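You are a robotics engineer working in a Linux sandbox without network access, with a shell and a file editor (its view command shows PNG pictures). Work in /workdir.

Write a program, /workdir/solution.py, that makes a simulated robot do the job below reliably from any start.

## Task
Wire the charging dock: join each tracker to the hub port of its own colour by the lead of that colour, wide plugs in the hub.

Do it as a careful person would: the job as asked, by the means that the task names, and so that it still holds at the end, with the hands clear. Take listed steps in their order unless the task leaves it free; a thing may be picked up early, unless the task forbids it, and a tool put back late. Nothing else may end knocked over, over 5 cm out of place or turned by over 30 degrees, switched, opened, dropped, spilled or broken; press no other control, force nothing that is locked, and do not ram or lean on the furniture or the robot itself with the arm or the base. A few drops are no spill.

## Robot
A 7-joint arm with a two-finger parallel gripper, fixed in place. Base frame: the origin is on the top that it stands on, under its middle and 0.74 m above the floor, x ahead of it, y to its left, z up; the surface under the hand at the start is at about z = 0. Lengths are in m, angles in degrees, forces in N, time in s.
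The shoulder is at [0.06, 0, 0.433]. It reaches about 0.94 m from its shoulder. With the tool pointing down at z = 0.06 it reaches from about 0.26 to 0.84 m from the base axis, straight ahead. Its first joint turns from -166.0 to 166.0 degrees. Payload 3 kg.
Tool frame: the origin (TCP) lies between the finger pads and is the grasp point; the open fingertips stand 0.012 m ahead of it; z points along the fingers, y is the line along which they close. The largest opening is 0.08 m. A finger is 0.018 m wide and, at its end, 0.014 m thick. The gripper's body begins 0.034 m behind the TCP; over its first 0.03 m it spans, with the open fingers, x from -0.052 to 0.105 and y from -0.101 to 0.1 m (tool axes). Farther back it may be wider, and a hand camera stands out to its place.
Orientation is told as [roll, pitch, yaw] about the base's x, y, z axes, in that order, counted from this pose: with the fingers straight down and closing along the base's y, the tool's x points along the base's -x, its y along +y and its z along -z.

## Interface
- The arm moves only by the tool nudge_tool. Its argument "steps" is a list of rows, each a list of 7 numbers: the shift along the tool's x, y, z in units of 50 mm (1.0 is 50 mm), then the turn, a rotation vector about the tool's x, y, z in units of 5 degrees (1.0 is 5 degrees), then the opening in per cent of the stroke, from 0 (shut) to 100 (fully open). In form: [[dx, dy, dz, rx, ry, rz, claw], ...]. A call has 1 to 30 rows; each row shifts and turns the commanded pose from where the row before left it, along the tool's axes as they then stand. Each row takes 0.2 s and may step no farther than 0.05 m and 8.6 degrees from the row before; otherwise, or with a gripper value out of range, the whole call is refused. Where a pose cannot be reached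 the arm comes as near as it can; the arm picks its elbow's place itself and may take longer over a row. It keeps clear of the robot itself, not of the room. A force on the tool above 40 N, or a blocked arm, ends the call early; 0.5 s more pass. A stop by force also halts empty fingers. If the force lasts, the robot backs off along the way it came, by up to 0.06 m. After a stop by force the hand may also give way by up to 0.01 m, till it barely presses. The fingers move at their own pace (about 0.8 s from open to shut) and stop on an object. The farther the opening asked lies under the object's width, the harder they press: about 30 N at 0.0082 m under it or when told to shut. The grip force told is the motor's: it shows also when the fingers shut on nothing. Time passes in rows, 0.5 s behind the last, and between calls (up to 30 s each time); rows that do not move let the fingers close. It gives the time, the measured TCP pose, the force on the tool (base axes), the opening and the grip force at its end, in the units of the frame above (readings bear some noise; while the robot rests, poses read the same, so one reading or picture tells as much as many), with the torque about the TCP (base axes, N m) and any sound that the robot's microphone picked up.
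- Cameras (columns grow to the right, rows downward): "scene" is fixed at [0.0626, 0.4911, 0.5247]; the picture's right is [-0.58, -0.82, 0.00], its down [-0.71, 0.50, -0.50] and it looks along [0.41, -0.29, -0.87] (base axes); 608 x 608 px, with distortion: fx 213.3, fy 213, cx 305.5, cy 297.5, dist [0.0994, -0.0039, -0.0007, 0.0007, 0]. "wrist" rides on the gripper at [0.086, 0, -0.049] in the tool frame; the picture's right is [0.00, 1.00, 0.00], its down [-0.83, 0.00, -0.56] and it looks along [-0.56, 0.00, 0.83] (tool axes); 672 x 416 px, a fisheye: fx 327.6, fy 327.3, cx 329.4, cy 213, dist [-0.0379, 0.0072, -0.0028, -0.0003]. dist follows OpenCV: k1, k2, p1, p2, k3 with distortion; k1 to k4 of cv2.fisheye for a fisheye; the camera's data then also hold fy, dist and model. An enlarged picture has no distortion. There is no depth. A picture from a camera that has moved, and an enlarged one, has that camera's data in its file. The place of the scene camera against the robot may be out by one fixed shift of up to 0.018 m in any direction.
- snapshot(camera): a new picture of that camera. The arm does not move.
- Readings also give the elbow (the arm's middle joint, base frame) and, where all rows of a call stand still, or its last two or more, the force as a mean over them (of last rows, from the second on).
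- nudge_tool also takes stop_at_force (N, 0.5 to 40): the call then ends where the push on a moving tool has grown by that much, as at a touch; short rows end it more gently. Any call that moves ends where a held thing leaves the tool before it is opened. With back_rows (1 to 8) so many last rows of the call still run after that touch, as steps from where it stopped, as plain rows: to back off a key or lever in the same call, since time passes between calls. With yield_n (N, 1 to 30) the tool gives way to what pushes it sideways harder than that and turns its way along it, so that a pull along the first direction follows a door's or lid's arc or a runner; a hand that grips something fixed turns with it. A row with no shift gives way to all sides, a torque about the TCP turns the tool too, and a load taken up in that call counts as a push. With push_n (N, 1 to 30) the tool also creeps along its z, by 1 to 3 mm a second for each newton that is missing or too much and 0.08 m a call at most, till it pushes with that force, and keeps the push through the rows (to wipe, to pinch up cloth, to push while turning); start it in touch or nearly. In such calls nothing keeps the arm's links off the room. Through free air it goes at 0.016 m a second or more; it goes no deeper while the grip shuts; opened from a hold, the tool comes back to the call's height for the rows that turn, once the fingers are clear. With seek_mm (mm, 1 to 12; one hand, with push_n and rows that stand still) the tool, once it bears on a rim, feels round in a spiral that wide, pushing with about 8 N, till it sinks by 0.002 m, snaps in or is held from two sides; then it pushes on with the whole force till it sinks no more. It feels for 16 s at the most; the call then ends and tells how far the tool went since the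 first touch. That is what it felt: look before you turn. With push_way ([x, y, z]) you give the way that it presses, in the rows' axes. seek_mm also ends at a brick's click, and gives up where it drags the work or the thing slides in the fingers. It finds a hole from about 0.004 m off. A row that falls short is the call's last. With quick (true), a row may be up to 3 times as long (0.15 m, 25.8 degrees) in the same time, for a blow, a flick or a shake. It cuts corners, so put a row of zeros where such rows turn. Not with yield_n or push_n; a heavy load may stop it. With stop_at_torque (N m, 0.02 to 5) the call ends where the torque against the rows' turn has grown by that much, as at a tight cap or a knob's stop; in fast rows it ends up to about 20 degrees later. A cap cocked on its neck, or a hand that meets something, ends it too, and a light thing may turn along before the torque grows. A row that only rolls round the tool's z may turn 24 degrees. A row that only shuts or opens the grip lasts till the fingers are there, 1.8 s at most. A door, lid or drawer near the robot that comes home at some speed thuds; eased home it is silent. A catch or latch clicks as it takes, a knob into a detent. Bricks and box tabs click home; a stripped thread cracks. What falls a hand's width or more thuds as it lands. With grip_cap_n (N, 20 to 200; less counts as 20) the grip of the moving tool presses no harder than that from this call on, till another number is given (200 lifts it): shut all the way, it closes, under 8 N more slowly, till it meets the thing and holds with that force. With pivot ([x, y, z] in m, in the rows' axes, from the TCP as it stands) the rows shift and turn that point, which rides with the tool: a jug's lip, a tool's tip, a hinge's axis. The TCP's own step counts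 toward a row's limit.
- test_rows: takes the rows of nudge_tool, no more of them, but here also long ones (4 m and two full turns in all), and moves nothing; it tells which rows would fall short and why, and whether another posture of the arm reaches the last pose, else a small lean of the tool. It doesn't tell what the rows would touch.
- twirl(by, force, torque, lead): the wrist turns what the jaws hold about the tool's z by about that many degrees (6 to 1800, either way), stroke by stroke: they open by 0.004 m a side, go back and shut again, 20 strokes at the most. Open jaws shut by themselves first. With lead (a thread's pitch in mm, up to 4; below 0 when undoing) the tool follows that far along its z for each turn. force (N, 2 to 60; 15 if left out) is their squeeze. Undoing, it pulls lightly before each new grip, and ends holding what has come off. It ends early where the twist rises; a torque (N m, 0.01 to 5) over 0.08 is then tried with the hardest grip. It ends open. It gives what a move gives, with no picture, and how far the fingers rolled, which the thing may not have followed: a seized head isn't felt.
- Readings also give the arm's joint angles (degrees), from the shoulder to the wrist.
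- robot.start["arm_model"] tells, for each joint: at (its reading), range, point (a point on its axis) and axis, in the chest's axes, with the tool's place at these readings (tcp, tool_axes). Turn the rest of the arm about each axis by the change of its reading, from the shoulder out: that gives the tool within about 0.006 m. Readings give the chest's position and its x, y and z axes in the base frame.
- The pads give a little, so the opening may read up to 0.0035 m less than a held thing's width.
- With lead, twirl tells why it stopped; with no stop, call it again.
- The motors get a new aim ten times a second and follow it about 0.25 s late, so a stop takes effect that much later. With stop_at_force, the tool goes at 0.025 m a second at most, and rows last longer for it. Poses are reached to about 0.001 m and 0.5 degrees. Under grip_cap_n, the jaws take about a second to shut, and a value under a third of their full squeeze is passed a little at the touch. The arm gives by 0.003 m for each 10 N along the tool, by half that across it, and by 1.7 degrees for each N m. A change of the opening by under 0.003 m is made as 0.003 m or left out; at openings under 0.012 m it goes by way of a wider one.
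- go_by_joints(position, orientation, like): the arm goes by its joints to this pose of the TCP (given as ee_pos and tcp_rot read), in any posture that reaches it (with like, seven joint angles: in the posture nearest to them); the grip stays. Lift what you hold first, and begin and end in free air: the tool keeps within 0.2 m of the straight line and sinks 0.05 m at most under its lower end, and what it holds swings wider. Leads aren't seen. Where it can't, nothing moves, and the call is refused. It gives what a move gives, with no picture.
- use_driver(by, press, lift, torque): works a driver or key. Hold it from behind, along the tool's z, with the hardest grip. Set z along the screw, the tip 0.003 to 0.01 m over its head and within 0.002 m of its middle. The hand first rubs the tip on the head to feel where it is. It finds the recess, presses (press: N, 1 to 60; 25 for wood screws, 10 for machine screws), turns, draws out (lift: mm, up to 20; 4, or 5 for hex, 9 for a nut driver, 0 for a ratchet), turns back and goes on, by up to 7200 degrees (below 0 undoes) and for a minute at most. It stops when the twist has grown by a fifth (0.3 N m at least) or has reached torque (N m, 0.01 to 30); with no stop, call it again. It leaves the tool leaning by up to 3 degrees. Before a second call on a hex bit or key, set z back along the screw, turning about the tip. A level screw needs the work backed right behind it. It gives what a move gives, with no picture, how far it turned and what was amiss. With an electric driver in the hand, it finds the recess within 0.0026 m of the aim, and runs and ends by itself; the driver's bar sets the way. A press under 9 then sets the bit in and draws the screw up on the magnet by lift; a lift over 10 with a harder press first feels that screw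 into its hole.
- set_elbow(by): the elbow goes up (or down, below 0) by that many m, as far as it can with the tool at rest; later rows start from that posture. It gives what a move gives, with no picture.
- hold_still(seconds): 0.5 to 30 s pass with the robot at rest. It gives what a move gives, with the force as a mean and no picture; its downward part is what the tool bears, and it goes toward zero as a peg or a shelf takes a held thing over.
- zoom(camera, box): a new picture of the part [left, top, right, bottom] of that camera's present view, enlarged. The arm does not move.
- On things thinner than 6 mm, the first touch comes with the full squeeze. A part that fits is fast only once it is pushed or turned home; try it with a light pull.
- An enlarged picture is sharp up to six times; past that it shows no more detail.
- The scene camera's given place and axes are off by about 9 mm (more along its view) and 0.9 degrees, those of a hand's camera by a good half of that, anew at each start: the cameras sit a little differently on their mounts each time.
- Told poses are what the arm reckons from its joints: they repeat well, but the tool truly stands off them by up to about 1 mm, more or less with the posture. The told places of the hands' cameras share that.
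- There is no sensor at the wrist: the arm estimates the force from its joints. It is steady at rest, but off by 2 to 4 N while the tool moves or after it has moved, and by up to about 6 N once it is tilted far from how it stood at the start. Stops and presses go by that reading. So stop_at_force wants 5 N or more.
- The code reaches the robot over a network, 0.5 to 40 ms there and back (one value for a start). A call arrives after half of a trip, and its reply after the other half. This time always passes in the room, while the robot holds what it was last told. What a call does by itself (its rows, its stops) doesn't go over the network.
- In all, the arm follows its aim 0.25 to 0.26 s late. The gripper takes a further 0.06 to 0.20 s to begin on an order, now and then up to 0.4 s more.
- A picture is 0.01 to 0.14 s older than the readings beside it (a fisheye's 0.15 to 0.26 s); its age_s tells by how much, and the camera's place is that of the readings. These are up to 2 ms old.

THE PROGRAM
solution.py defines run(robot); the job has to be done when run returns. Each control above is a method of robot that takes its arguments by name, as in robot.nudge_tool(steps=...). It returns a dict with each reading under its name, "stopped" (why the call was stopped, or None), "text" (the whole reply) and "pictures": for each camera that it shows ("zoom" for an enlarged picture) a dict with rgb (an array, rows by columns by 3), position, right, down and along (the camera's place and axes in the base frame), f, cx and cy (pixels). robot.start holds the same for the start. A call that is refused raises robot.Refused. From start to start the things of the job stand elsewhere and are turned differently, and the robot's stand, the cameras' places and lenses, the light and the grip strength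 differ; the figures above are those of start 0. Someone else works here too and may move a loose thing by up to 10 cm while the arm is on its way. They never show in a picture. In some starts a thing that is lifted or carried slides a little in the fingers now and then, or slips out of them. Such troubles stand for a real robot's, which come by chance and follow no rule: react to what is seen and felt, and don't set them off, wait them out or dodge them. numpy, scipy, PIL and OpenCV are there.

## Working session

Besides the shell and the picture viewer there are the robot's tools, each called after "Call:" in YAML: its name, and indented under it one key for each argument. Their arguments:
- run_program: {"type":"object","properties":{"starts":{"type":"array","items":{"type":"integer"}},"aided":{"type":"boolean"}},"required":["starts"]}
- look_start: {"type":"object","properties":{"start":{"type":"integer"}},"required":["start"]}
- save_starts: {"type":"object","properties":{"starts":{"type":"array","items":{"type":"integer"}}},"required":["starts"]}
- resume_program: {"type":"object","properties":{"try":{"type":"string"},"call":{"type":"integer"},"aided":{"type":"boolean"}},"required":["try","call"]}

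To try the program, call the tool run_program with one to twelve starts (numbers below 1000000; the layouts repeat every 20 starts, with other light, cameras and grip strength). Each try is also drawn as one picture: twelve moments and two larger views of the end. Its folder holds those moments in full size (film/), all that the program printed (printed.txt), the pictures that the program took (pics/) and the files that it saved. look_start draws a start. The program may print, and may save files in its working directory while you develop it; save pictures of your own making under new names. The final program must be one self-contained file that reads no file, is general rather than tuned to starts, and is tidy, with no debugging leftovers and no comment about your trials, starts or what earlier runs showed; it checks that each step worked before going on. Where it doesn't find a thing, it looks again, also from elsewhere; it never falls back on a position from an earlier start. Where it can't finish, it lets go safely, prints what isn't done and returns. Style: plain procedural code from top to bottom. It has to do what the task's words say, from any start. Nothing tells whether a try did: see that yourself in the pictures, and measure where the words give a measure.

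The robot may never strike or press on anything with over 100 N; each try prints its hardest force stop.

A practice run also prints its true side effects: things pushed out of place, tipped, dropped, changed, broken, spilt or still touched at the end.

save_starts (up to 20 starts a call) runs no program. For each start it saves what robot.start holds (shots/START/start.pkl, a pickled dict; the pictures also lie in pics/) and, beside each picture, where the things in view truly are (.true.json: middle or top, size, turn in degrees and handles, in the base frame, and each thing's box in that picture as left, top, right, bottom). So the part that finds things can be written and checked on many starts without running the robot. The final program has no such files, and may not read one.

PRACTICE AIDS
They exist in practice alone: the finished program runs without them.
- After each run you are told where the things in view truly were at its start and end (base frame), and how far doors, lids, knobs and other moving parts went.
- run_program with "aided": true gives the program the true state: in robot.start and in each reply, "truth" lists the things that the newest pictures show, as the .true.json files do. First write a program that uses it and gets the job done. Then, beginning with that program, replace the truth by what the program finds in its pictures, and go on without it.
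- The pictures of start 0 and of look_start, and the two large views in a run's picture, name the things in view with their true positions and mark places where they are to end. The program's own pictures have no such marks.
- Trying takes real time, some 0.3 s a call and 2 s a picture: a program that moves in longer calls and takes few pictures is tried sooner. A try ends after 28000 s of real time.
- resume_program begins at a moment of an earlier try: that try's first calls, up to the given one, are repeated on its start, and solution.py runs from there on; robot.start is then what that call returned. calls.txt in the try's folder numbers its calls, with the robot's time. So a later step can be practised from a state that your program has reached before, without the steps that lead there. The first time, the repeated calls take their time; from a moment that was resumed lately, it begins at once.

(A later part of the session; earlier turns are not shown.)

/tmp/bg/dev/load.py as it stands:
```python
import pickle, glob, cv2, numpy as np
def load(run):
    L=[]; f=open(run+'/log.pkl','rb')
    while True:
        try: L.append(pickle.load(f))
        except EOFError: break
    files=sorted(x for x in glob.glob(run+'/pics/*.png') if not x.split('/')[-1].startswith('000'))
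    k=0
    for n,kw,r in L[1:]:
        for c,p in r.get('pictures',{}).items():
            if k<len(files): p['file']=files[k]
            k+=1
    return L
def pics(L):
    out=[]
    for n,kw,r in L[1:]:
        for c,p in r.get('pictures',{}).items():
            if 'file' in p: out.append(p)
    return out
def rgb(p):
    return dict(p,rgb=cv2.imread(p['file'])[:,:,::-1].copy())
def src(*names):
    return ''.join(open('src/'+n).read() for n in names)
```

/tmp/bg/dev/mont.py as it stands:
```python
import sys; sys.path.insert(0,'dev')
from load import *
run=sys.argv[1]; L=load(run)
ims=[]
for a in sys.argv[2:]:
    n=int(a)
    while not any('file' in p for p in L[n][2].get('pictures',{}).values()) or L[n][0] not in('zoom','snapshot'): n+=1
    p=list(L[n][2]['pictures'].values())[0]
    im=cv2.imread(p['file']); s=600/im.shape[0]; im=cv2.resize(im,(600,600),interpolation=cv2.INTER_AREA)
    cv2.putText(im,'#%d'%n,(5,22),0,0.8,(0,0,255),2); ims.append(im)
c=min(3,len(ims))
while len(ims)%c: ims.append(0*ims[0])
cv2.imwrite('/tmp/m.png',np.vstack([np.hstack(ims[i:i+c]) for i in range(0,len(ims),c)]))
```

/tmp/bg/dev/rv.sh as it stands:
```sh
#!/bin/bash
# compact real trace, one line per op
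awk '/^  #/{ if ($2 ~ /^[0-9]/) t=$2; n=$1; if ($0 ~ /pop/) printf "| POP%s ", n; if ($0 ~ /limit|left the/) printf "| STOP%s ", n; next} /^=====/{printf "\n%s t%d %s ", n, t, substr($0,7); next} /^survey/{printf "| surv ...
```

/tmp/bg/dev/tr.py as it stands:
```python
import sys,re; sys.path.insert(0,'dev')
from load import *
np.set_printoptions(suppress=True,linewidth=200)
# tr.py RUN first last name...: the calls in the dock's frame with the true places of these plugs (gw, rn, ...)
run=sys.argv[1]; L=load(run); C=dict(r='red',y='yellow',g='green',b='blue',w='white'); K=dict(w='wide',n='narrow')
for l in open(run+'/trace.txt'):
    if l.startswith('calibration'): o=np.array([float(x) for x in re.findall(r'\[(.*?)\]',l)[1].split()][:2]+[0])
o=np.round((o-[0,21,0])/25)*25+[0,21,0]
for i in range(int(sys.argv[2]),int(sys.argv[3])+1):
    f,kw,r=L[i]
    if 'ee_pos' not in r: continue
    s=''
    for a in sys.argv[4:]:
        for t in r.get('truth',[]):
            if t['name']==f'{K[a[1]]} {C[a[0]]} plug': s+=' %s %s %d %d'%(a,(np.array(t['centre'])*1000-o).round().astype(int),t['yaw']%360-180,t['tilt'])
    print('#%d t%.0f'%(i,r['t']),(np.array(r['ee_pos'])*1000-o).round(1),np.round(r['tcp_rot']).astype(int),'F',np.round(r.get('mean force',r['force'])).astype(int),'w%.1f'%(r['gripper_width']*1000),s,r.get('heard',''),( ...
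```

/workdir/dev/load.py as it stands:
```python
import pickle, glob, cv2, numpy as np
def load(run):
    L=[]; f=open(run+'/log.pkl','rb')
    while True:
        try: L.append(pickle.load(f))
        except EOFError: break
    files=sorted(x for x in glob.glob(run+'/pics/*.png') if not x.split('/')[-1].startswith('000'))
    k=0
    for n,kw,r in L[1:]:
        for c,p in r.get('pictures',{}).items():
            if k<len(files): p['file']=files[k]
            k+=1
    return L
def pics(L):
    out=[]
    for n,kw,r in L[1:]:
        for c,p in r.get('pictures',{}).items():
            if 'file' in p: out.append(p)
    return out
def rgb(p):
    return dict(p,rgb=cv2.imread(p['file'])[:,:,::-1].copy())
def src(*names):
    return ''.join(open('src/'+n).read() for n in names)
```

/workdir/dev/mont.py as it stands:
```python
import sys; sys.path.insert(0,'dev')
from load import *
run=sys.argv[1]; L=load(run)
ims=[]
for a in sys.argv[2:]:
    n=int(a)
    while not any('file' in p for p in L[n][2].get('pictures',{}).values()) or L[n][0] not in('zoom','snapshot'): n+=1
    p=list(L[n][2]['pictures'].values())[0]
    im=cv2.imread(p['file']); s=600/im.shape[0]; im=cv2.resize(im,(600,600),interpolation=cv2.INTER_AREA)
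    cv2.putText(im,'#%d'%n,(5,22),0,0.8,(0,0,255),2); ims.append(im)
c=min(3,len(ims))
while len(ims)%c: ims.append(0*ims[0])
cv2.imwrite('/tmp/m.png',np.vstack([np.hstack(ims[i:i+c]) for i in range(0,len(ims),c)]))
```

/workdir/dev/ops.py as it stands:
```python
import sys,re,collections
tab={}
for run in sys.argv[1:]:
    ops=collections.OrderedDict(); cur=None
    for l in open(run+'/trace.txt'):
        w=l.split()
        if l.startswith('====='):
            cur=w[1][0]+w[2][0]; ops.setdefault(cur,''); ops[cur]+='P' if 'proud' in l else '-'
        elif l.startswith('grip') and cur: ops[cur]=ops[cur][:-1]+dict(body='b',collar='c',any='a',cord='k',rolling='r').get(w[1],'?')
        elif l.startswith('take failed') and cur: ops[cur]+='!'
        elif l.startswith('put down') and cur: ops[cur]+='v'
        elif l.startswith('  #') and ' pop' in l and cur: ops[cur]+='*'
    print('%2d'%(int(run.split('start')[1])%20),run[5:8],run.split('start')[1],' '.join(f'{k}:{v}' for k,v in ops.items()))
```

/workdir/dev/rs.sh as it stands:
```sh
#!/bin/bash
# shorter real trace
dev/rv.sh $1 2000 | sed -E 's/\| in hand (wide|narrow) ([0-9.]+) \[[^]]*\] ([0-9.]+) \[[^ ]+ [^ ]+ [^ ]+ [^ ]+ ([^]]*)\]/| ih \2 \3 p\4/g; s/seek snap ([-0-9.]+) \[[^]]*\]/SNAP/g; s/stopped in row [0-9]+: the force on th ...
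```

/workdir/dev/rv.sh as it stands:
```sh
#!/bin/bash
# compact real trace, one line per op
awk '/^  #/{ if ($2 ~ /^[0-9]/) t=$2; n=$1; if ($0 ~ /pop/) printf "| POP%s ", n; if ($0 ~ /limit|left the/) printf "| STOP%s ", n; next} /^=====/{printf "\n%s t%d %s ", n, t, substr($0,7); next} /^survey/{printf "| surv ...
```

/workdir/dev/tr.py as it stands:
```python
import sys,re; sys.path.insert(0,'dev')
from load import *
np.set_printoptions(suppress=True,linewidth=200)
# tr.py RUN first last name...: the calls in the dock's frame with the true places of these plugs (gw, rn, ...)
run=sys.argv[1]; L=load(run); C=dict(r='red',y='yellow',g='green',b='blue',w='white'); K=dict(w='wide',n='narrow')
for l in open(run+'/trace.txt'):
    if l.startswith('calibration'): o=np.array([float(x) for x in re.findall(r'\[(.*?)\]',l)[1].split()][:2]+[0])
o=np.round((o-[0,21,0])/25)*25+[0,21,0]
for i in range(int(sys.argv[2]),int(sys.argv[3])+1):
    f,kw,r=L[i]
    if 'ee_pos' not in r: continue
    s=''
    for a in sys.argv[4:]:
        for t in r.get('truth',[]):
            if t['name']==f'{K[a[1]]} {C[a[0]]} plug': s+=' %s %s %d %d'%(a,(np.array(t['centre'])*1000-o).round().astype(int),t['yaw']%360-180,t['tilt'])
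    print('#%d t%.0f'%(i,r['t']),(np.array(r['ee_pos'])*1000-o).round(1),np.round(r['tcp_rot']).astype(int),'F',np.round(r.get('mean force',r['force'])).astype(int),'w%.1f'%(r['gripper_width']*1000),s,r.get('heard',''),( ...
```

```bash
cd /workdir; tail -1 /tmp/b24.log; python3 dev/ops.py runs/024_*; dev/rs.sh runs/024_start156 300
```

```text
8 OK   ops 24 pops 1 t 492 hard 15 cpu 582
 0 024 140 gn:b gw:b yn:b yw:b bw:b bn:kb rn:b rw:c ww:kvc wn:kvb
 2 024 142 gn:bP gw:b yw:bvb yn:b rw:c rn:b bw:b bn:b ww:c wn:b!b
 5 024 145 gn:b gw:bbb yn:b yw:r bw:b bn:b rn:b rw:kvck!avc ww:c wn:b
 8 024 148 gn:bP gw:b yw:bvc yn:b rw:c rn:c bw:b bn:b ww:kvavavavc wn:kvbP
 9 024 149 gn:b gw:b yn:b yw:b bn:b bw:kb rn:b rw:c ww:kvc wn:b
14 024 154 gn:b gw:b rn:bvb yw:bvb yn:b rw:c bw:b bn:bvb ww:c wn:kvb
15 024 155 gn:b gw:b yn:b yw:b bw:b bn:b rn:c rw:c ww:c wn:b
16 024 156 gn:b gw:b yn:b yw:b bw:avb!cb!cvbr!r!avr!r!kvr!r!kvr!r!avr!r!avr!avr!r!cv bn:bb!c rn:b rw:c ww:c wn:kca!k!**
17 024 157 gn:b gw:b yn:bP yw:b bw:b bn:bvb!b rn:b rw:c ww:c!kcc wn:cb
18 024 158 gn:b gw:b yn:b yw:b rw:c rn:b bw:b bn:b ww:c wn:b

#22 t29 green narrow 0.95 [-54.4 24.4] -2 -0.36 | grip body at 0 tilt 25 open 18 out [0. 1.] price 0.05 | ih 0.92 0.92 p2.9 | press True True 0.0113 [-2.8, 14.7, -1.1] | s 0.76 -1.4 -16.4 
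#40 t56 green wide 0.98 [-34.5 37.2] 52 0.31 | grip body at 0 tilt 14 roll -11 open 22 price 0.33 | ih 0.78 0.83 p-56.4 | press True True 0.0146 [0.3, 15.8, 1.5] | s 0.88 -1.4 -9.4 
#55 t80 yellow narrow 0.86 [75.7 37.7] -10 -0.3 | grip body at 0 tilt 14 open 18 price 0.00 | ih 0.84 0.79 p-85.3 | press True True 0.0113 [-0.3, 15.8, -0.7] | s 0.53 0.1 5.9 
#71 t104 yellow wide 0.89 [134.8 26.7] -14 0.32 | grip body at 0 tilt 14 roll 4 open 22 price 0.12 | ih 0.85 0.82 p-27.9 | press False True 0.0151 [-0.1, 27.0, -1.4] | short 6.2 | ih 0.87 0.88 p-9.3 | seek 3.4 [-0.0001, -0.0029, -0.0009] | press False True 0.0151 [-1.2, 22.6, -4.0] | short 3.9 | pre
#98 t148 blue wide 0.95 [-90.2 21.] -12 0.36 | grip any at -24 tilt 30 open 12 out [0. 6.] price 3.66 | put down [-35. 100.] 17 
#110 t166 blue wide 0.74 [-26. 98.5] 41 0.2 | grip body at 0 tilt 14 open 22 price 0.00 | take failed 0.9 0.0173 | pat 14.5 
#120 t182 blue wide 0.74 [-25.6 96.5] 44 0.19 | grip collar at -23 tilt 7 open 12 run-in -2 price 0.63 | ih 0.41 0.9 p-391.2 | ih 0.18 0.67 p-219.3 | STOP#130 | seek 2.3 [0.0025, -0.0051, -0.0006] | press False True 0.0 [-0.8, 24.0, -0.6] | short -0.8 | s 0.03 -8.2 -246. | survey 
#144 t218 blue wide 0.83 [30.7 177.] 50 0.35 | grip body at 0 tilt 25 turn 10 open 26 price 0.23 | take failed -0.3 0.017 | pat 8.6 
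#154 t234 blue wide 0.81 [35.7 185.1] 66 0.32 | grip collar at -23 tilt 7 open 22 run-in 12 price 1.10 | ih 0.51 0.54 p186.5 | ih 0.36 0.43 p79.7 | put down [-20. 170.] -34 
#168 t256 blue wide 0.96 [-8.9 166.6] 5 0.49 | grip body at 0 tilt 14 open 22 price 0.01 | ih 0.66 0.81 p124.1 | SNAP | s 0.73 -0.8 13.6 
#182 t278 blue narrow 0.78 [153.4 207.4] 67 -0.25 | grip body at -5 tilt 14 open 18 out [-17. 7.] price 0.36 | ih 0.87 0.78 p-69.2 | press False True 0.0113 [-2.5, 19.8, -4.5] | short 1.5 | press True False 0.0043 [-2.1, 3.9, 3.6] | s 0.62 -0.7 -22.4 
#203 t314 red narrow 0.9 [167.6 104.4] 0 -0.43 | grip body at 0 tilt 14 open 18 price 0.00 | ih 0.86 0.79 p-72.6 | press True True 0.0113 [-0.2, 14.8, -0.5] | s 0.61 -1. 11.6 
#218 t333 red wide 0.93 [227.3 98.9] 33 0.36 | grip collar at -23 tilt 7 open 12 run-in -2 price 0.50 | ih 0.9 0.9 p-14.3 | press True True 0.0046 [-0.4, 25.6, 0.0] | s 0.71 -1.3 1.7 
#235 t360 white wide 0.78 [-265. 91.9] 21 0.45 | grip collar at -23 tilt 7 open 12 run-in -2 price 0.57 | ih 0.97 0.95 p-29.8 | ih 0.88 0.85 p-183.8 | press True True 0.0046 [0.7, 29.3, -0.6] | s 0.96 -0.6 0.3 
#254 t390 white narrow 0.83 [-221.8 108.7] -68 -0.16 | grip cord at -100 tilt 7 turn 9 open 12 out [70. -2.] price 4.87 | arch 0.96 [-2. -1. 7.] 
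#267 t413 white narrow 0.75 [-140.5 138.] -69 -0.25 | grip collar at -23 tilt 7 open 12 run-in -2 out [44. 17.] price 1.10 | ih 0.98 1.0 p14.3 | press False False 0.0051 [0.4, 5.4, 0.1] | short 7.5 | ih 0.97 1.01 p-78.7 | seek -1.6 [0.0061, -0.0084, -0.0012] | press False True 0.0051 [1.2, 28.2, -7.
#322 t503 white narrow 0.42 [-168.2 15.] -33 True -0.37 | grip any at -12 tilt 30 turn 14 roll 4 open 21 out [0. 7.] price 3.95 | take failed -0.2 0.0 
#330 t516 white narrow 0.0 [-189.7 14.2] -52 0.0 | grip cord at -140 tilt 20 turn 4 open 12 out [21. 45.] price 11.55 | arch 0.39 [-0. 1. 17.] | take failed -0.1 0.0022 | STOP#340 | POP#342 | STOP#342 | s 0.52 -0.5 56.3 | s 0.03 -1.4 22.1 | s 0.88 1.7 92.1 | s 0.89 -0.1 17.6 | s 0.64 0.2 -13.7 | s 0
#355 t555 blue narrow 0.83 [-47.6 162.3] 69 0.4 | grip body at 0 tilt 25 open 18 price 0.89 | take failed 2.4 0.0151 | pat 6.4 | s 0.74 -1.3 -50.6 | s 0.17 -5.3 21.3 | s 0.88 -0.3 22.8 | s 0.67 -0.7 1.8 | s 0.71 -0.3 42. | s 0.61 0.6 -24.3 | s 0.62 0. 64.7 | s 0.57 -0. 28.1 | s 0.04 -8.3 136.5 | sur
#379 t596 blue narrow 0.78 [-309.3 77.9] 29 -0.19 | grip collar at -23 tilt 7 open 12 run-in -2 price 1.33 | ih 0.24 0.55 p-382.2 | ih 0.68 0.95 p-170.5 | seek 3.8 [0.0013, -0.0003, 0.0018] | press True True 0.0043 [0.6, 32.7, 1.0] | s 0.6 -1.1 -24.3 
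#398 t642 blue wide 0.64 [-34.2 157.8] 24 True -0.2 | grip rolling at -1 tilt 2 roll 16 open 17 price 1.30 | take failed 9.2 0.0084 
#407 t659 blue wide 0.71 [-23.5 159.7] 32 True -0.13 | grip rolling at 0 tilt 9 roll -16 open 17 price 2.00 | take failed 10.3 0.0084 
#416 t678 blue wide 0.76 [-30.4 155.5] 32 True -0.15 | grip any at 10 tilt 7 turn -14 open 21 price 3.58 | put down [-20. 100.] 17 
#427 t695 blue wide 0.72 [-17.7 101.2] 12 True -0.3 | grip rolling at 0 tilt 9 roll -16 open 17 price 0.94 | take failed 10.2 0.0165 
#436 t712 blue wide 0.75 [-11.9 102.8] 10 True -0.32 | grip rolling at 1 tilt 16 roll 16 open 17 price 2.34 | take failed 11.2 0.0081 
#445 t729 blue wide 0.66 [2.5 105.] 12 True -0.2 | grip cord at -16 tilt 7 turn 32 open 12 out [-21. 56.] price 3.64 | arch 0.95 [-0. -0. 11.] | put down [-50. 100.] 0 
#462 t759 blue wide 0.76 [-21.6 110.9] 9 True -0.18 | grip rolling at 0 tilt 9 roll 16 open 17 price 1.44 | take failed 10.1 0.0084 
#471 t776 blue wide 0.71 [-9.2 112.9] 12 True -0.32 | grip rolling at -1 tilt 2 roll 16 open 17 price 2.82 | take failed 9.2 0.0084 
#480 t794 blue wide 0.67 [4. 114.4] 15 True -0.2 | grip cord at -16 tilt 7 turn 50 open 18 out [-24. 55.] price 4.11 | arch 0.96 [-0. 0. 3.] | put down [-35. 120.] 17 
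#497 t825 blue wide 0.78 [-8.7 149.3] 40 True -0.27 | grip rolling at 0 tilt 9 roll 16 open 17 price 1.57 | take failed 10.1 0.0084 
#506 t844 blue wide 0.78 [-2.2 155.5] 42 True -0.29 | grip rolling at 1 tilt 16 roll -16 open 17 price 3.40 | take failed 11.6 0.0165 
#515 t861 blue wide 0.77 [-2.9 155.3] 37 True -0.18 | grip any at -12 tilt 30 open 15 price 3.73 | put down [-35. 120.] 17 
#526 t880 blue wide 0.74 [-31. 121.9] 15 True -0.32 | grip rolling at -1 tilt 2 roll -16 open 17 price 0.98 | take failed 9.7 0.0081 
#535 t896 blue wide 0.76 [-37.6 121.5] 14 True -0.26 | grip rolling at -1 tilt 2 roll 16 open 17 price 2.46 | take failed 9.2 0.0081 
#544 t914 blue wide 0.72 [-27.4 123.2] 15 True -0.21 | grip any at 0 tilt 7 turn 14 open 21 price 3.60 | put down [-50. 100.] 0 
#555 t933 blue wide 0.68 [-34.8 99.7] 1 True -0.38 | grip rolling at -1 tilt 2 roll 16 open 17 price 3.73 | take failed 9.0 0.0 
#564 t949 blue wide 0.67 [-15.3 102.9] 10 True -0.23 | grip any at -24 tilt 30 open 12 price 3.77 | put down [-50. 100.] 0 
#575 t966 blue wide 0.7 [-44.6 98.6] -10 True -0.35 | grip rolling at 1 tilt 16 roll -16 open 17 price 2.04 | STOP#580 | take failed 11.5 0.0081 
#584 t982 blue wide 0.77 [-52. 101.6] -10 True -0.18 | grip rolling at 0 tilt 9 roll 16 open 17 price 3.50 | take failed 10.1 0.0084 
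#593 t999 blue wide 0.68 [-33.5 100.8] -1 -0.38 | grip collar at -24 tilt 7 turn -8 open 25 run-in 24 price 1.66 | STOP#596 | ih 0.39 0.38 p-185.8 | put down [-20. 145.] 34 | Not done: these plugs are not in their ports: wide blue, narrow white 
```

```bash
cd /workdir; python3 dev/mont.py runs/024_start156 22 98 110 120 144 168 182 254 267; python3 dev/tr.py runs/024_start156 96 135 bw bn
```

```text
#97 t148 [-85.1 135.3 132. ] [ 0 22 90] F [0 2 0] w12.4  bw [-90  21   5] -12 91 bn [-148   34    5] -12 90  
#100 t153 [-85.2  50.3  57.3] [ 0 30 78] F [0 2 0] w12.4  bw [-90  21   5] -12 91 bn [-148   34    5] -12 90  
#101 t155 [-83.7  50.3  14.8] [ 0 30 78] F [-2  1  4] w12.4  bw [-90  21   5] -12 91 bn [-148   34    5] -12 90  
#102 t156 [-83.8  50.6  14.7] [ 0 30 78] F [-3  2  4] w1.9  bw [-89  21   6] -11 97 bn [-148   34    5] -12 90  
#103 t157 [-84.1  56.3  15.2] [ 0 30 78] F [0 0 0] w1.9  bw [-89  26   6] -10 94 bn [-148   34    5] -12 90  
#105 t160 [-43.  128.7  56.1] [  0  30 107] F [-1  4  0] w1.9  bw [-34  99  44] 16 87 bn [-153   31    5] 16 90  
#106 t162 [-44.3 129.7  15.9] [  0  30 108] F [-2  4  5] w1.9  bw [-36 100  11] 4 106 bn [-154   26    5] 22 90  
#107 t163 [-44.8 128.5  14.7] [  0  30 108] F [-1  3  2] w21.9  bw [-27 104   9] 35 90 bn [-154   25    5] 22 90  
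#108 t165 [-44.7 129.3  89.9] [  0  30 108] F [-1  4 -1] w21.9  bw [-27  99  13] 53 67 bn [-153   20    5] 24 90  
#109 t166 [-43.6 170.7 123.1] [ 0 32 90] F [-1  2  0] w21.9  bw [-27  99  13] 53 67 bn [-153   20    5] 24 90  
#112 t171 [-28.  100.9  56.9] [  0  14 131] F [2 1 2] w21.9  bw [-27  99  13] 53 67 bn [-153   20    5] 24 90  
#113 t174 [-28.8 101.3  14.6] [  0  14 131] F [1 2 2] w21.9  bw [-27  98  13] 53 67 bn [-153   20    5] 24 90  
#114 t175 [-28.8 101.4  14.5] [  0  14 131] F [1 3 3] w17.3  bw [-26  99  13] 53 67 bn [-153   20    5] 24 90  
#115 t176 [-28.8 101.4  14.5] [  0  14 131] F [1 3 3] w22.1  bw [-26  99  13] 54 67 bn [-153   20    5] 24 90  
#116 t178 [-28.5 101.2  34. ] [  0  14 131] F [ 1  2 -2] w4.6  bw [-25 101  12] 50 76 bn [-153   20    5] 24 90  
#117 t179 [-29.1 100.9  28.2] [  0  14 131] F [0 1 4] w4.6  bw [-26 102   9] 38 90 bn [-153   20    5] 24 90  row 5: the force on the tool changed by as much a
#118 t181 [-28.6 101.1  89.3] [  0  14 131] F [1 3 1] w4.6  bw [-26  97  12] 54 67 bn [-153   20    5] 24 90  
#119 t183 [-43.4 165.  123.2] [ 0 31 90] F [ 0  2 -1] w4.6  bw [-26  97  12] 54 67 bn [-153   20    5] 24 90  
#122 t187 [-43.4 115.5  56.5] [  0   7 134] F [-1  2  2] w12.4  bw [-26  97  12] 54 67 bn [-153   20    5] 24 90  
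#123 t190 [-44.1 116.7  13.2] [  0   7 134] F [0 2 1] w12.4  bw [-26  96  12] 54 66 bn [-153   20    5] 24 90  
#124 t190 [-42.7 115.6  13.4] [  0   7 134] F [0 3 0] w12.4  bw [-26  96  12] 54 66 bn [-153   20    5] 24 90  
#125 t191 [-42.7 115.6  13.5] [  0   7 134] F [0 3 0] w4.6  bw [-25  96  13] 53 66 bn [-153   19    5] 24 90  
#127 t195 [57.6 80.3 90.3] [ 0  7 90] F [-1  2 -1] w4.6  bw [58 55 89] 11 66 bn [-138   17    6] -30 87  
#129 t197 [56.7 49.6 22.3] [ 0 32 92] F [0 2 2] w4.6  bw [58 26 32] 1 90 bn [-138   18    5] -30 87  
#130 t201 [59.1 41.5 22.8] [ 0 32 92] F [-1 11  0] w0.0  bw [58 21 36] 0 84 bn [-138   18    5] -30 87  row 3: the held thing left the tool; the commande
#131 t203 [58.4 37.8 24.7] [ 0 34 92] F [-1 24 -1] w0.0  bw [58 20 39] -1 78 bn [-138   18    5] -30 87  
#132 t203 [58.3 37.9 24.5] [ 0 34 92] F [-1  5  0] w0.0  bw [58 20 39] 0 78 bn [-138   18    5] -29 87  
#133 t204 [58.2 37.7 24.4] [ 0 34 92] F [-1  4  0] w11.9  bw [57 20 38] 2 79 bn [-138   18    5] -29 87  
#134 t206 [57.9 39.9 89.5] [ 0 34 92] F [ 0  3 -1] w11.9  bw [59 16 74] 1 33 bn [-136   17    6] -35 85  
#135 t207 [ 58.  120.9 132.2] [ 0 22 90] F [-2  0 -2] w11.9  bw [ 59  99 113] -6 27 bn [-121   33    7] -35 79  
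```

View /tmp/m.png

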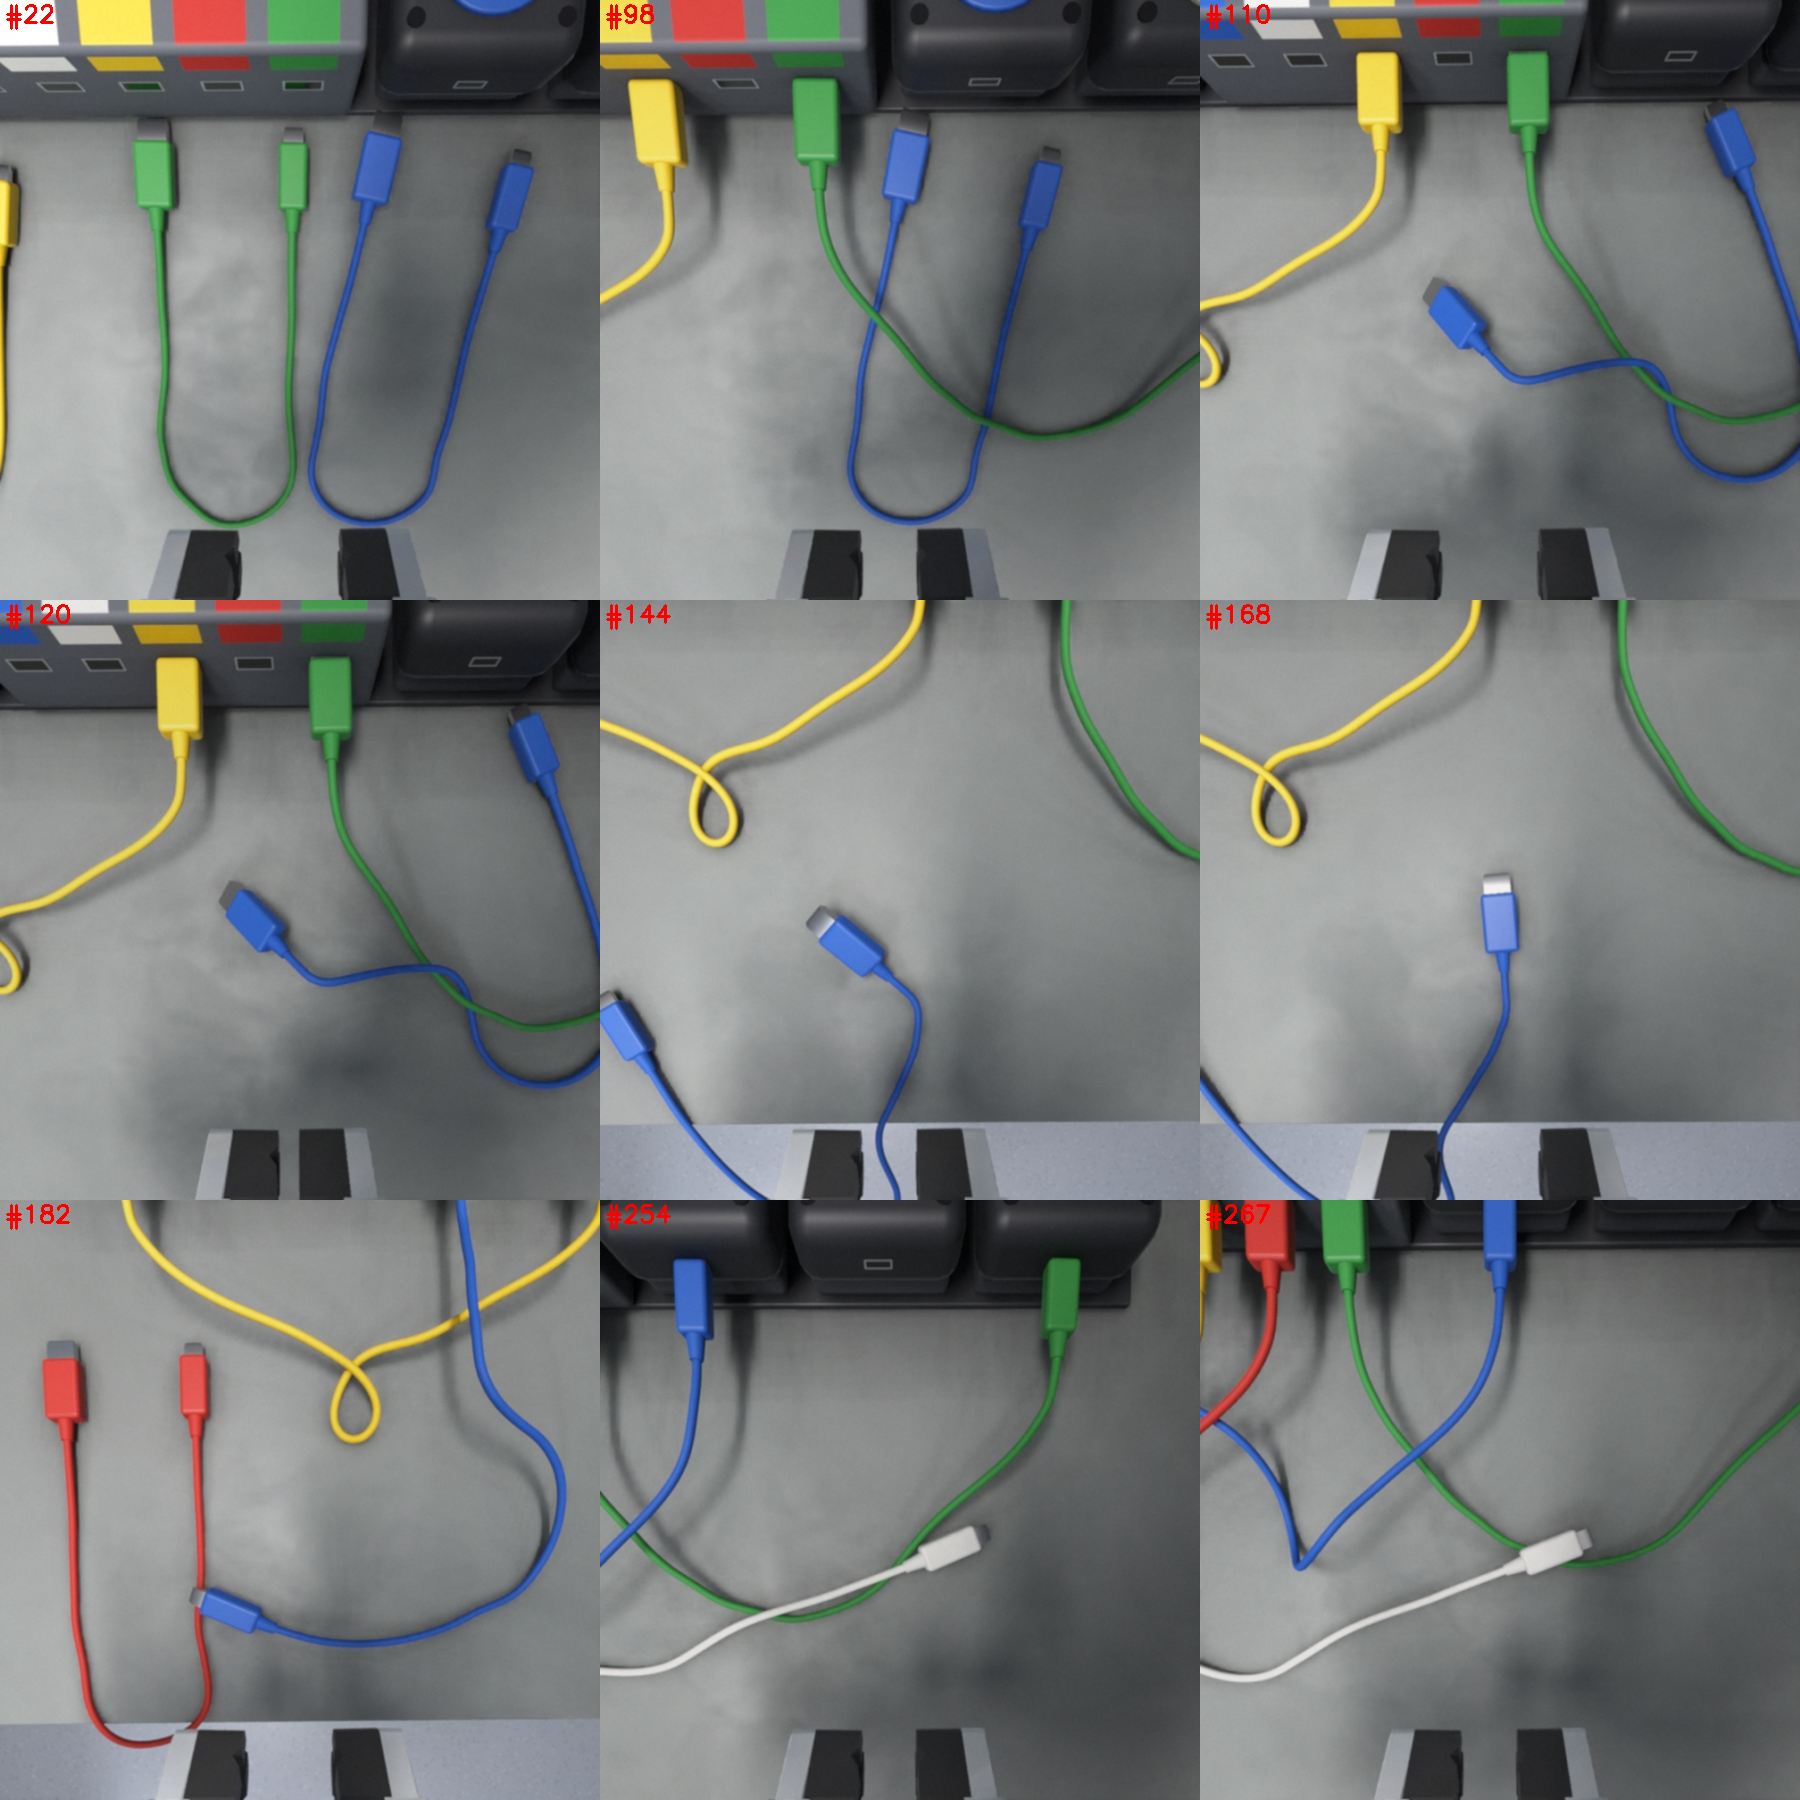

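```bash
cd /workdir; dev/rv.sh runs/024_start156 2000 | grep "^#267"; python3 dev/tr.py runs/024_start156 267 345 wn bn bw
```

```text
#267 t413 white narrow 0.75 [-140.5 138.] -69 -0.25 | grip collar at -23 tilt 7 open 12 run-in -2 out [44. 17.] price 1.10 | in hand narrow 0.98 [-0.7 2.2 0. -49.2 0.] 1.0 [-0.4 -1.5 4.3 -42.6 14.3] | press False False 0.0051 [0.4, 5.4, 0.1] | short 7.5 | in hand narrow 0.97 [0.3 0.8 0. -0.3 0.] 1.01 [0.4 0.4 0.2 7.9 -78.7] | seek -1.6 [0.0061, -0.0084, -0.0012] | press False True 0.0051 [1.2, 28.2, -7.5] | short -1.6 | press False True 0.0041 [0.0, 9.9, -0.2] | seat white narrow 0.02 [-2.8 2.7 0. 29. 0.] | seat green narrow 0.74 [0.2 -0.4 0. -53.5 0.] | seat blue narrow 0.55 [0.3 0.6 0. -27.5 0.] | seat blue wide 0.81 [-0.4 -0.9 0. 2.9 0.] | seat green wide 0.89 [-0.6 -0.6 0. 26.6 0.] | seat red wide 0.67 [-0.5 -0.9 0. -4.1 0.] | seat white wide 0.71 [0.3 -0.9 0. -12.2 0.] | seat yellow wide 0.63 [-0.4 0.4 0. -21. 0.] | seat red narrow 0.61 [-1. -0.3 0. 59.2 0.] | seat yellow narrow 0.56 [-1.1 1. 0. 30.5 0.] | survey | survey 
#269 t420 [-115.9  146.9   57. ] [ 0  7 20] F [0 1 0] w12.2  wn [-139  138    8] -69 91 bn [-118   15   33] -180 92 bw [58 14 34] -180 91  
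#270 t422 [-116.2  147.2   14.3] [ 0  7 20] F [1 0 6] w12.2  wn [-139  138    8] -70 91 bn [-118   15   33] -180 92 bw [58 14 34] -180 91  
#271 t423 [-117.7  146.2   14.6] [ 0  7 20] F [3 3 2] w12.2  wn [-140  139    8] -71 91 bn [-118   15   33] -180 92 bw [58 14 34] -180 91  
#272 t424 [-118.1  145.8   14.7] [ 0  7 21] F [3 1 2] w4.9  wn [-140  137    8] -71 91 bn [-118   15   33] -180 92 bw [58 14 34] -180 91  
#273 t427 [-74.  162.4  26.2] [ 0  7 21] F [-2  2 -2] w4.6  wn [-96 154  20] -71 91 bn [-118   15   33] -180 92 bw [58 14 34] -180 91  
#275 t431 [-190.3   79.2   89.8] [ 0  7 90] F [0 2 0] w4.9  wn [-190   55   83] -2 91 bn [-118   15   34] -180 92 bw [58 14 34] -180 91  
#277 t433 [-191.2   46.1   43.4] [ 0 10 93] F [ 2  7 -1] w4.9  wn [-190   21   38] 1 93 bn [-118   15   34] -180 92 bw [58 14 34] -180 91  
#278 t435 [-190.4   44.6   45.7] [ 0 10 93] F [0 5 0] w5.1  wn [-189   21   39] 1 90 bn [-118   15   34] -180 91 bw [58 14 34] -180 91  row 7: the force on the tool changed by as much a
#279 t437 [-190.9   77.6   90.2] [ 0 10 93] F [ 1  2 -2] w5.1  wn [-189   54   83] 2 90 bn [-118   15   34] -180 91 bw [58 14 34] -180 91  
#281 t439 [-191.2   46.2   38.9] [ 0 16 93] F [0 5 0] w5.1  wn [-190   22   35] 2 96 bn [-118   15   34] -180 91 bw [58 14 34] -180 91  
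#282 t451 [-184.7   36.5   39.1] [ 0 15 92] F [ 0 11 -1] w5.1  wn [-184   15   42] 4 127 bn [-118   15   34] -180 91 bw [58 14 34] -180 91  row 3: it sank and bears again, or is held from t
#283 t453 [-184.4   35.9   38.5] [ 0 16 92] F [ 1 28 -8] w5.1  wn [-184   15   42] 3 130 bn [-118   15   34] -180 91 bw [58 14 34] -180 91  
#284 t453 [-184.5   36.    38.6] [ 0 16 92] F [ 0  4 -1] w5.1  wn [-184   15   42] 4 130 bn [-118   15   34] -180 91 bw [58 14 34] -180 91  
#285 t455 [-184.8   20.7   37.3] [ 0 19 92] F [ 0 10  0] w4.1  wn [-184    5   48] 1 170 bn [-118   15   34] -180 91 bw [58 14 34] -180 91  
#286 t456 [-185.1   20.7   37.5] [ 0 19 92] F [ 2  5 -2] w4.1  wn [-184    5   48] 2 170 bn [-118   15   34] -180 91 bw [58 14 34] -180 91  
#287 t457 [-185.1   20.6   37.4] [ 0 19 92] F [ 2  4 -2] w12.2  wn [-189    6   50] 13 156 bn [-118   15   34] -180 91 bw [58 14 34] -180 91  
#288 t458 [-185.1   22.5   89.4] [ 0 19 92] F [1 2 0] w12.2  wn [-181    6   53] -29 107 bn [-118   15   34] -180 91 bw [58 14 34] -180 91  
#289 t460 [-191.4  120.5  132.6] [ 0 22 90] F [ 0  1 -1] w12.2  wn [-180    8   52] -29 108 bn [-118   15   34] -180 91 bw [58 14 34] -180 91  
#291 t462 [-232.2   94.4  142. ] [ 0 22 90] F [ 2  2 -3] w12.2  wn [-180    8   52] -29 108 bn [-118   15   34] -180 91 bw [58 14 34] -180 91  
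#293 t465 [-21.1  95.7 141.1] [ 0 22 90] F [0 3 0] w12.2  wn [-180    8   52] -29 108 bn [-118   15   34] -180 91 bw [58 14 34] -180 91  
#295 t469 [190.3  95.3 141.5] [ 0 22 90] F [-2  2  0] w12.2  wn [-180    8   52] -29 108 bn [-118   15   34] -180 91 bw [58 14 34] -180 91  
#297 t472 [189.4 191.2 184.8] [ 0 29 90] F [0 3 0] w12.2  wn [-180    8   52] -29 108 bn [-118   15   34] -180 91 bw [58 14 34] -180 91  
#299 t476 [-21.9 191.1 185.3] [ 0 29 90] F [0 3 1] w12.2  wn [-180    8   52] -29 108 bn [-118   15   34] -180 91 bw [58 14 34] -180 91  
#301 t479 [-231.9  190.   185.2] [ 0 29 90] F [ 0  2 -1] w12.2  wn [-180    8   52] -29 108 bn [-118   15   34] -180 91 bw [58 14 34] -180 91  
#303 t482 [-267.   119.8  131.9] [ 0 22 90] F [ 0  3 -1] w12.2  wn [-180    8   52] -29 108 bn [-118   15   34] -180 91 bw [58 14 34] -180 91  
#305 t484 [-105.1  121.2  132. ] [ 0 22 90] F [-1  4 -1] w12.2  wn [-180    8   52] -29 108 bn [-118   15   34] -180 91 bw [58 14 34] -180 91  
#307 t486 [ 56.7 121.4 132. ] [ 0 22 90] F [ 0  2 -1] w12.2  wn [-180    8   52] -29 108 bn [-118   15   34] -180 91 bw [58 14 34] -180 91  
#309 t489 [218.1 121.9 133.2] [ 0 22 90] F [-2  2  2] w12.2  wn [-180    8   52] -29 108 bn [-118   15   34] -180 91 bw [58 14 34] -180 91  
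#311 t491 [217.7 210.9 123.8] [ 0 31 90] F [-1  3 -2] w12.2  wn [-180    8   52] -29 108 bn [-118   15   34] -180 91 bw [58 14 34] -180 91  
#313 t494 [ 55.  216.3 123.3] [ 0 32 90] F [ 1  5 -1] w12.2  wn [-180    8   52] -29 108 bn [-118   15   34] -180 91 bw [58 14 34] -180 91  
#315 t497 [-105.7  216.2  122.7] [ 0 32 90] F [ 0  2 -3] w12.2  wn [-180    8   52] -29 108 bn [-118   15   34] -180 91 bw [58 14 34] -180 91  
#317 t500 [-267.7  215.7  123.2] [ 0 32 90] F [1 3 1] w12.2  wn [-180    8   52] -29 108 bn [-118   15   34] -180 91 bw [58 14 34] -180 91  
#319 t502 [-136.7  135.4  131.3] [ 0 22 90] F [ 0  3 -1] w12.2  wn [-180    8   52] -29 108 bn [-118   15   34] -180 91 bw [58 14 34] -180 91  
#321 t504 [-159.3  135.3  132.3] [ 0 22 90] F [1 2 1] w12.2  wn [-180    8   52] -29 108 bn [-118   15   34] -180 91 bw [58 14 34] -180 91  
#324 t508 [-161.2   30.7   57.1] [-4 30 70] F [-2  3  0] w22.1  wn [-180    8   52] -27 111 bn [-118   15   34] -180 91 bw [58 14 34] -180 91  
#325 t511 [-161.2   30.8   16.3] [-4 30 70] F [ 0  3 -1] w22.1  wn [-179    9   52] -29 108 bn [-118   15   34] -180 91 bw [58 14 34] -180 91  row 9: the force on the tool changed by as much a
#326 t512 [-161.2   30.8   16.2] [-4 30 70] F [ 0  3 -1] w0.0  wn [-180   12   50] -23 109 bn [-118   15   34] -180 91 bw [58 14 34] -180 91  
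#327 t513 [-161.    30.9   16.4] [-5 30 70] F [1 3 0] w21.9  wn [-183   15   18] -24 59 bn [-118   15   34] -180 91 bw [58 14 34] -180 91  
#328 t515 [-161.    31.1   90.1] [-5 30 70] F [ 0  5 -2] w21.9  wn [-178   16   10] -35 66 bn [-118   15   34] -180 91 bw [58 14 34] -180 91  
#329 t516 [-74.8 194.4 183.6] [ 0 30 90] F [ 0  1 -1] w21.9  wn [-178   16   10] -35 66 bn [-118   15   34] -180 91 bw [58 14 34] -180 91  
#332 t520 [-42.5 144.1 128.2] [ 0 25 90] F [-1  4 -1] w21.9  wn [-178   16   10] -35 66 bn [-118   15   34] -180 91 bw [58 14 34] -180 91  
#334 t524 [-70.3 124.2  56.9] [ 0 20 43] F [-2  4  2] w11.9  wn [-178   16   10] -35 66 bn [-118   15   34] -180 91 bw [58 14 34] -180 91  
#335 t527 [-70.  124.   14.1] [ 0 20 43] F [-1  2  2] w11.9  wn [-178   16   10] -35 66 bn [-118   15   34] 179 91 bw [58 14 34] -180 91  
#336 t528 [-70.  124.   14.1] [ 0 20 43] F [-1  2  2] w2.2  wn [-178   16   10] -35 66 bn [-118   15   34] 179 91 bw [58 14 34] -180 91  
#337 t532 [-51.9 163.8  33.7] [ 0 20 43] F [-2  1 -2] w2.2  wn [-120   25   15] 10 52 bn [-116   15   34] 172 90 bw [58 14 34] -179 91  row 15: the force on the tool changed by as much 
#338 t532 [-51.8 163.8  33.7] [ 0 20 43] F [-2  2 -2] w12.2  wn [-121   24   15] 9 53 bn [-116   15   34] 172 90 bw [58 14 34] -179 91  
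#339 t534 [-53.  159.5  87.1] [ 0 20 43] F [-4 -6 -8] w12.7  wn [-111   28   17] 4 39 bn [-114   16   36] 168 84 bw [58 14 34] -179 90  
#340 t535 [-106.2  132.2  108.3] [ 0 22 70] F [ 8 -5 -5] w17.8  wn [-106   14   15] 14 48 bn [-115   17   37] 170 82 bw [56 15 36] -173 85  row 5: the force on the tool passed its limit at 
#342 t537 [-143.3  114.   116.6] [ 0 22 76] F [-1  2 -1] w13.0  wn [-129   36   12] 4 58 bn [-158   78   58] 64 17 bw [55 16 36] -172 85 pop row 3: the force on the tool passed its limit at 
#344 t540 [-20.   95.2 142.5] [ 0 22 90] F [-2  1 -1] w13.0  wn [-127   41    6] -3 90 bn [-13  58  82] 144 16 bw [56 16 35] -173 86  
```

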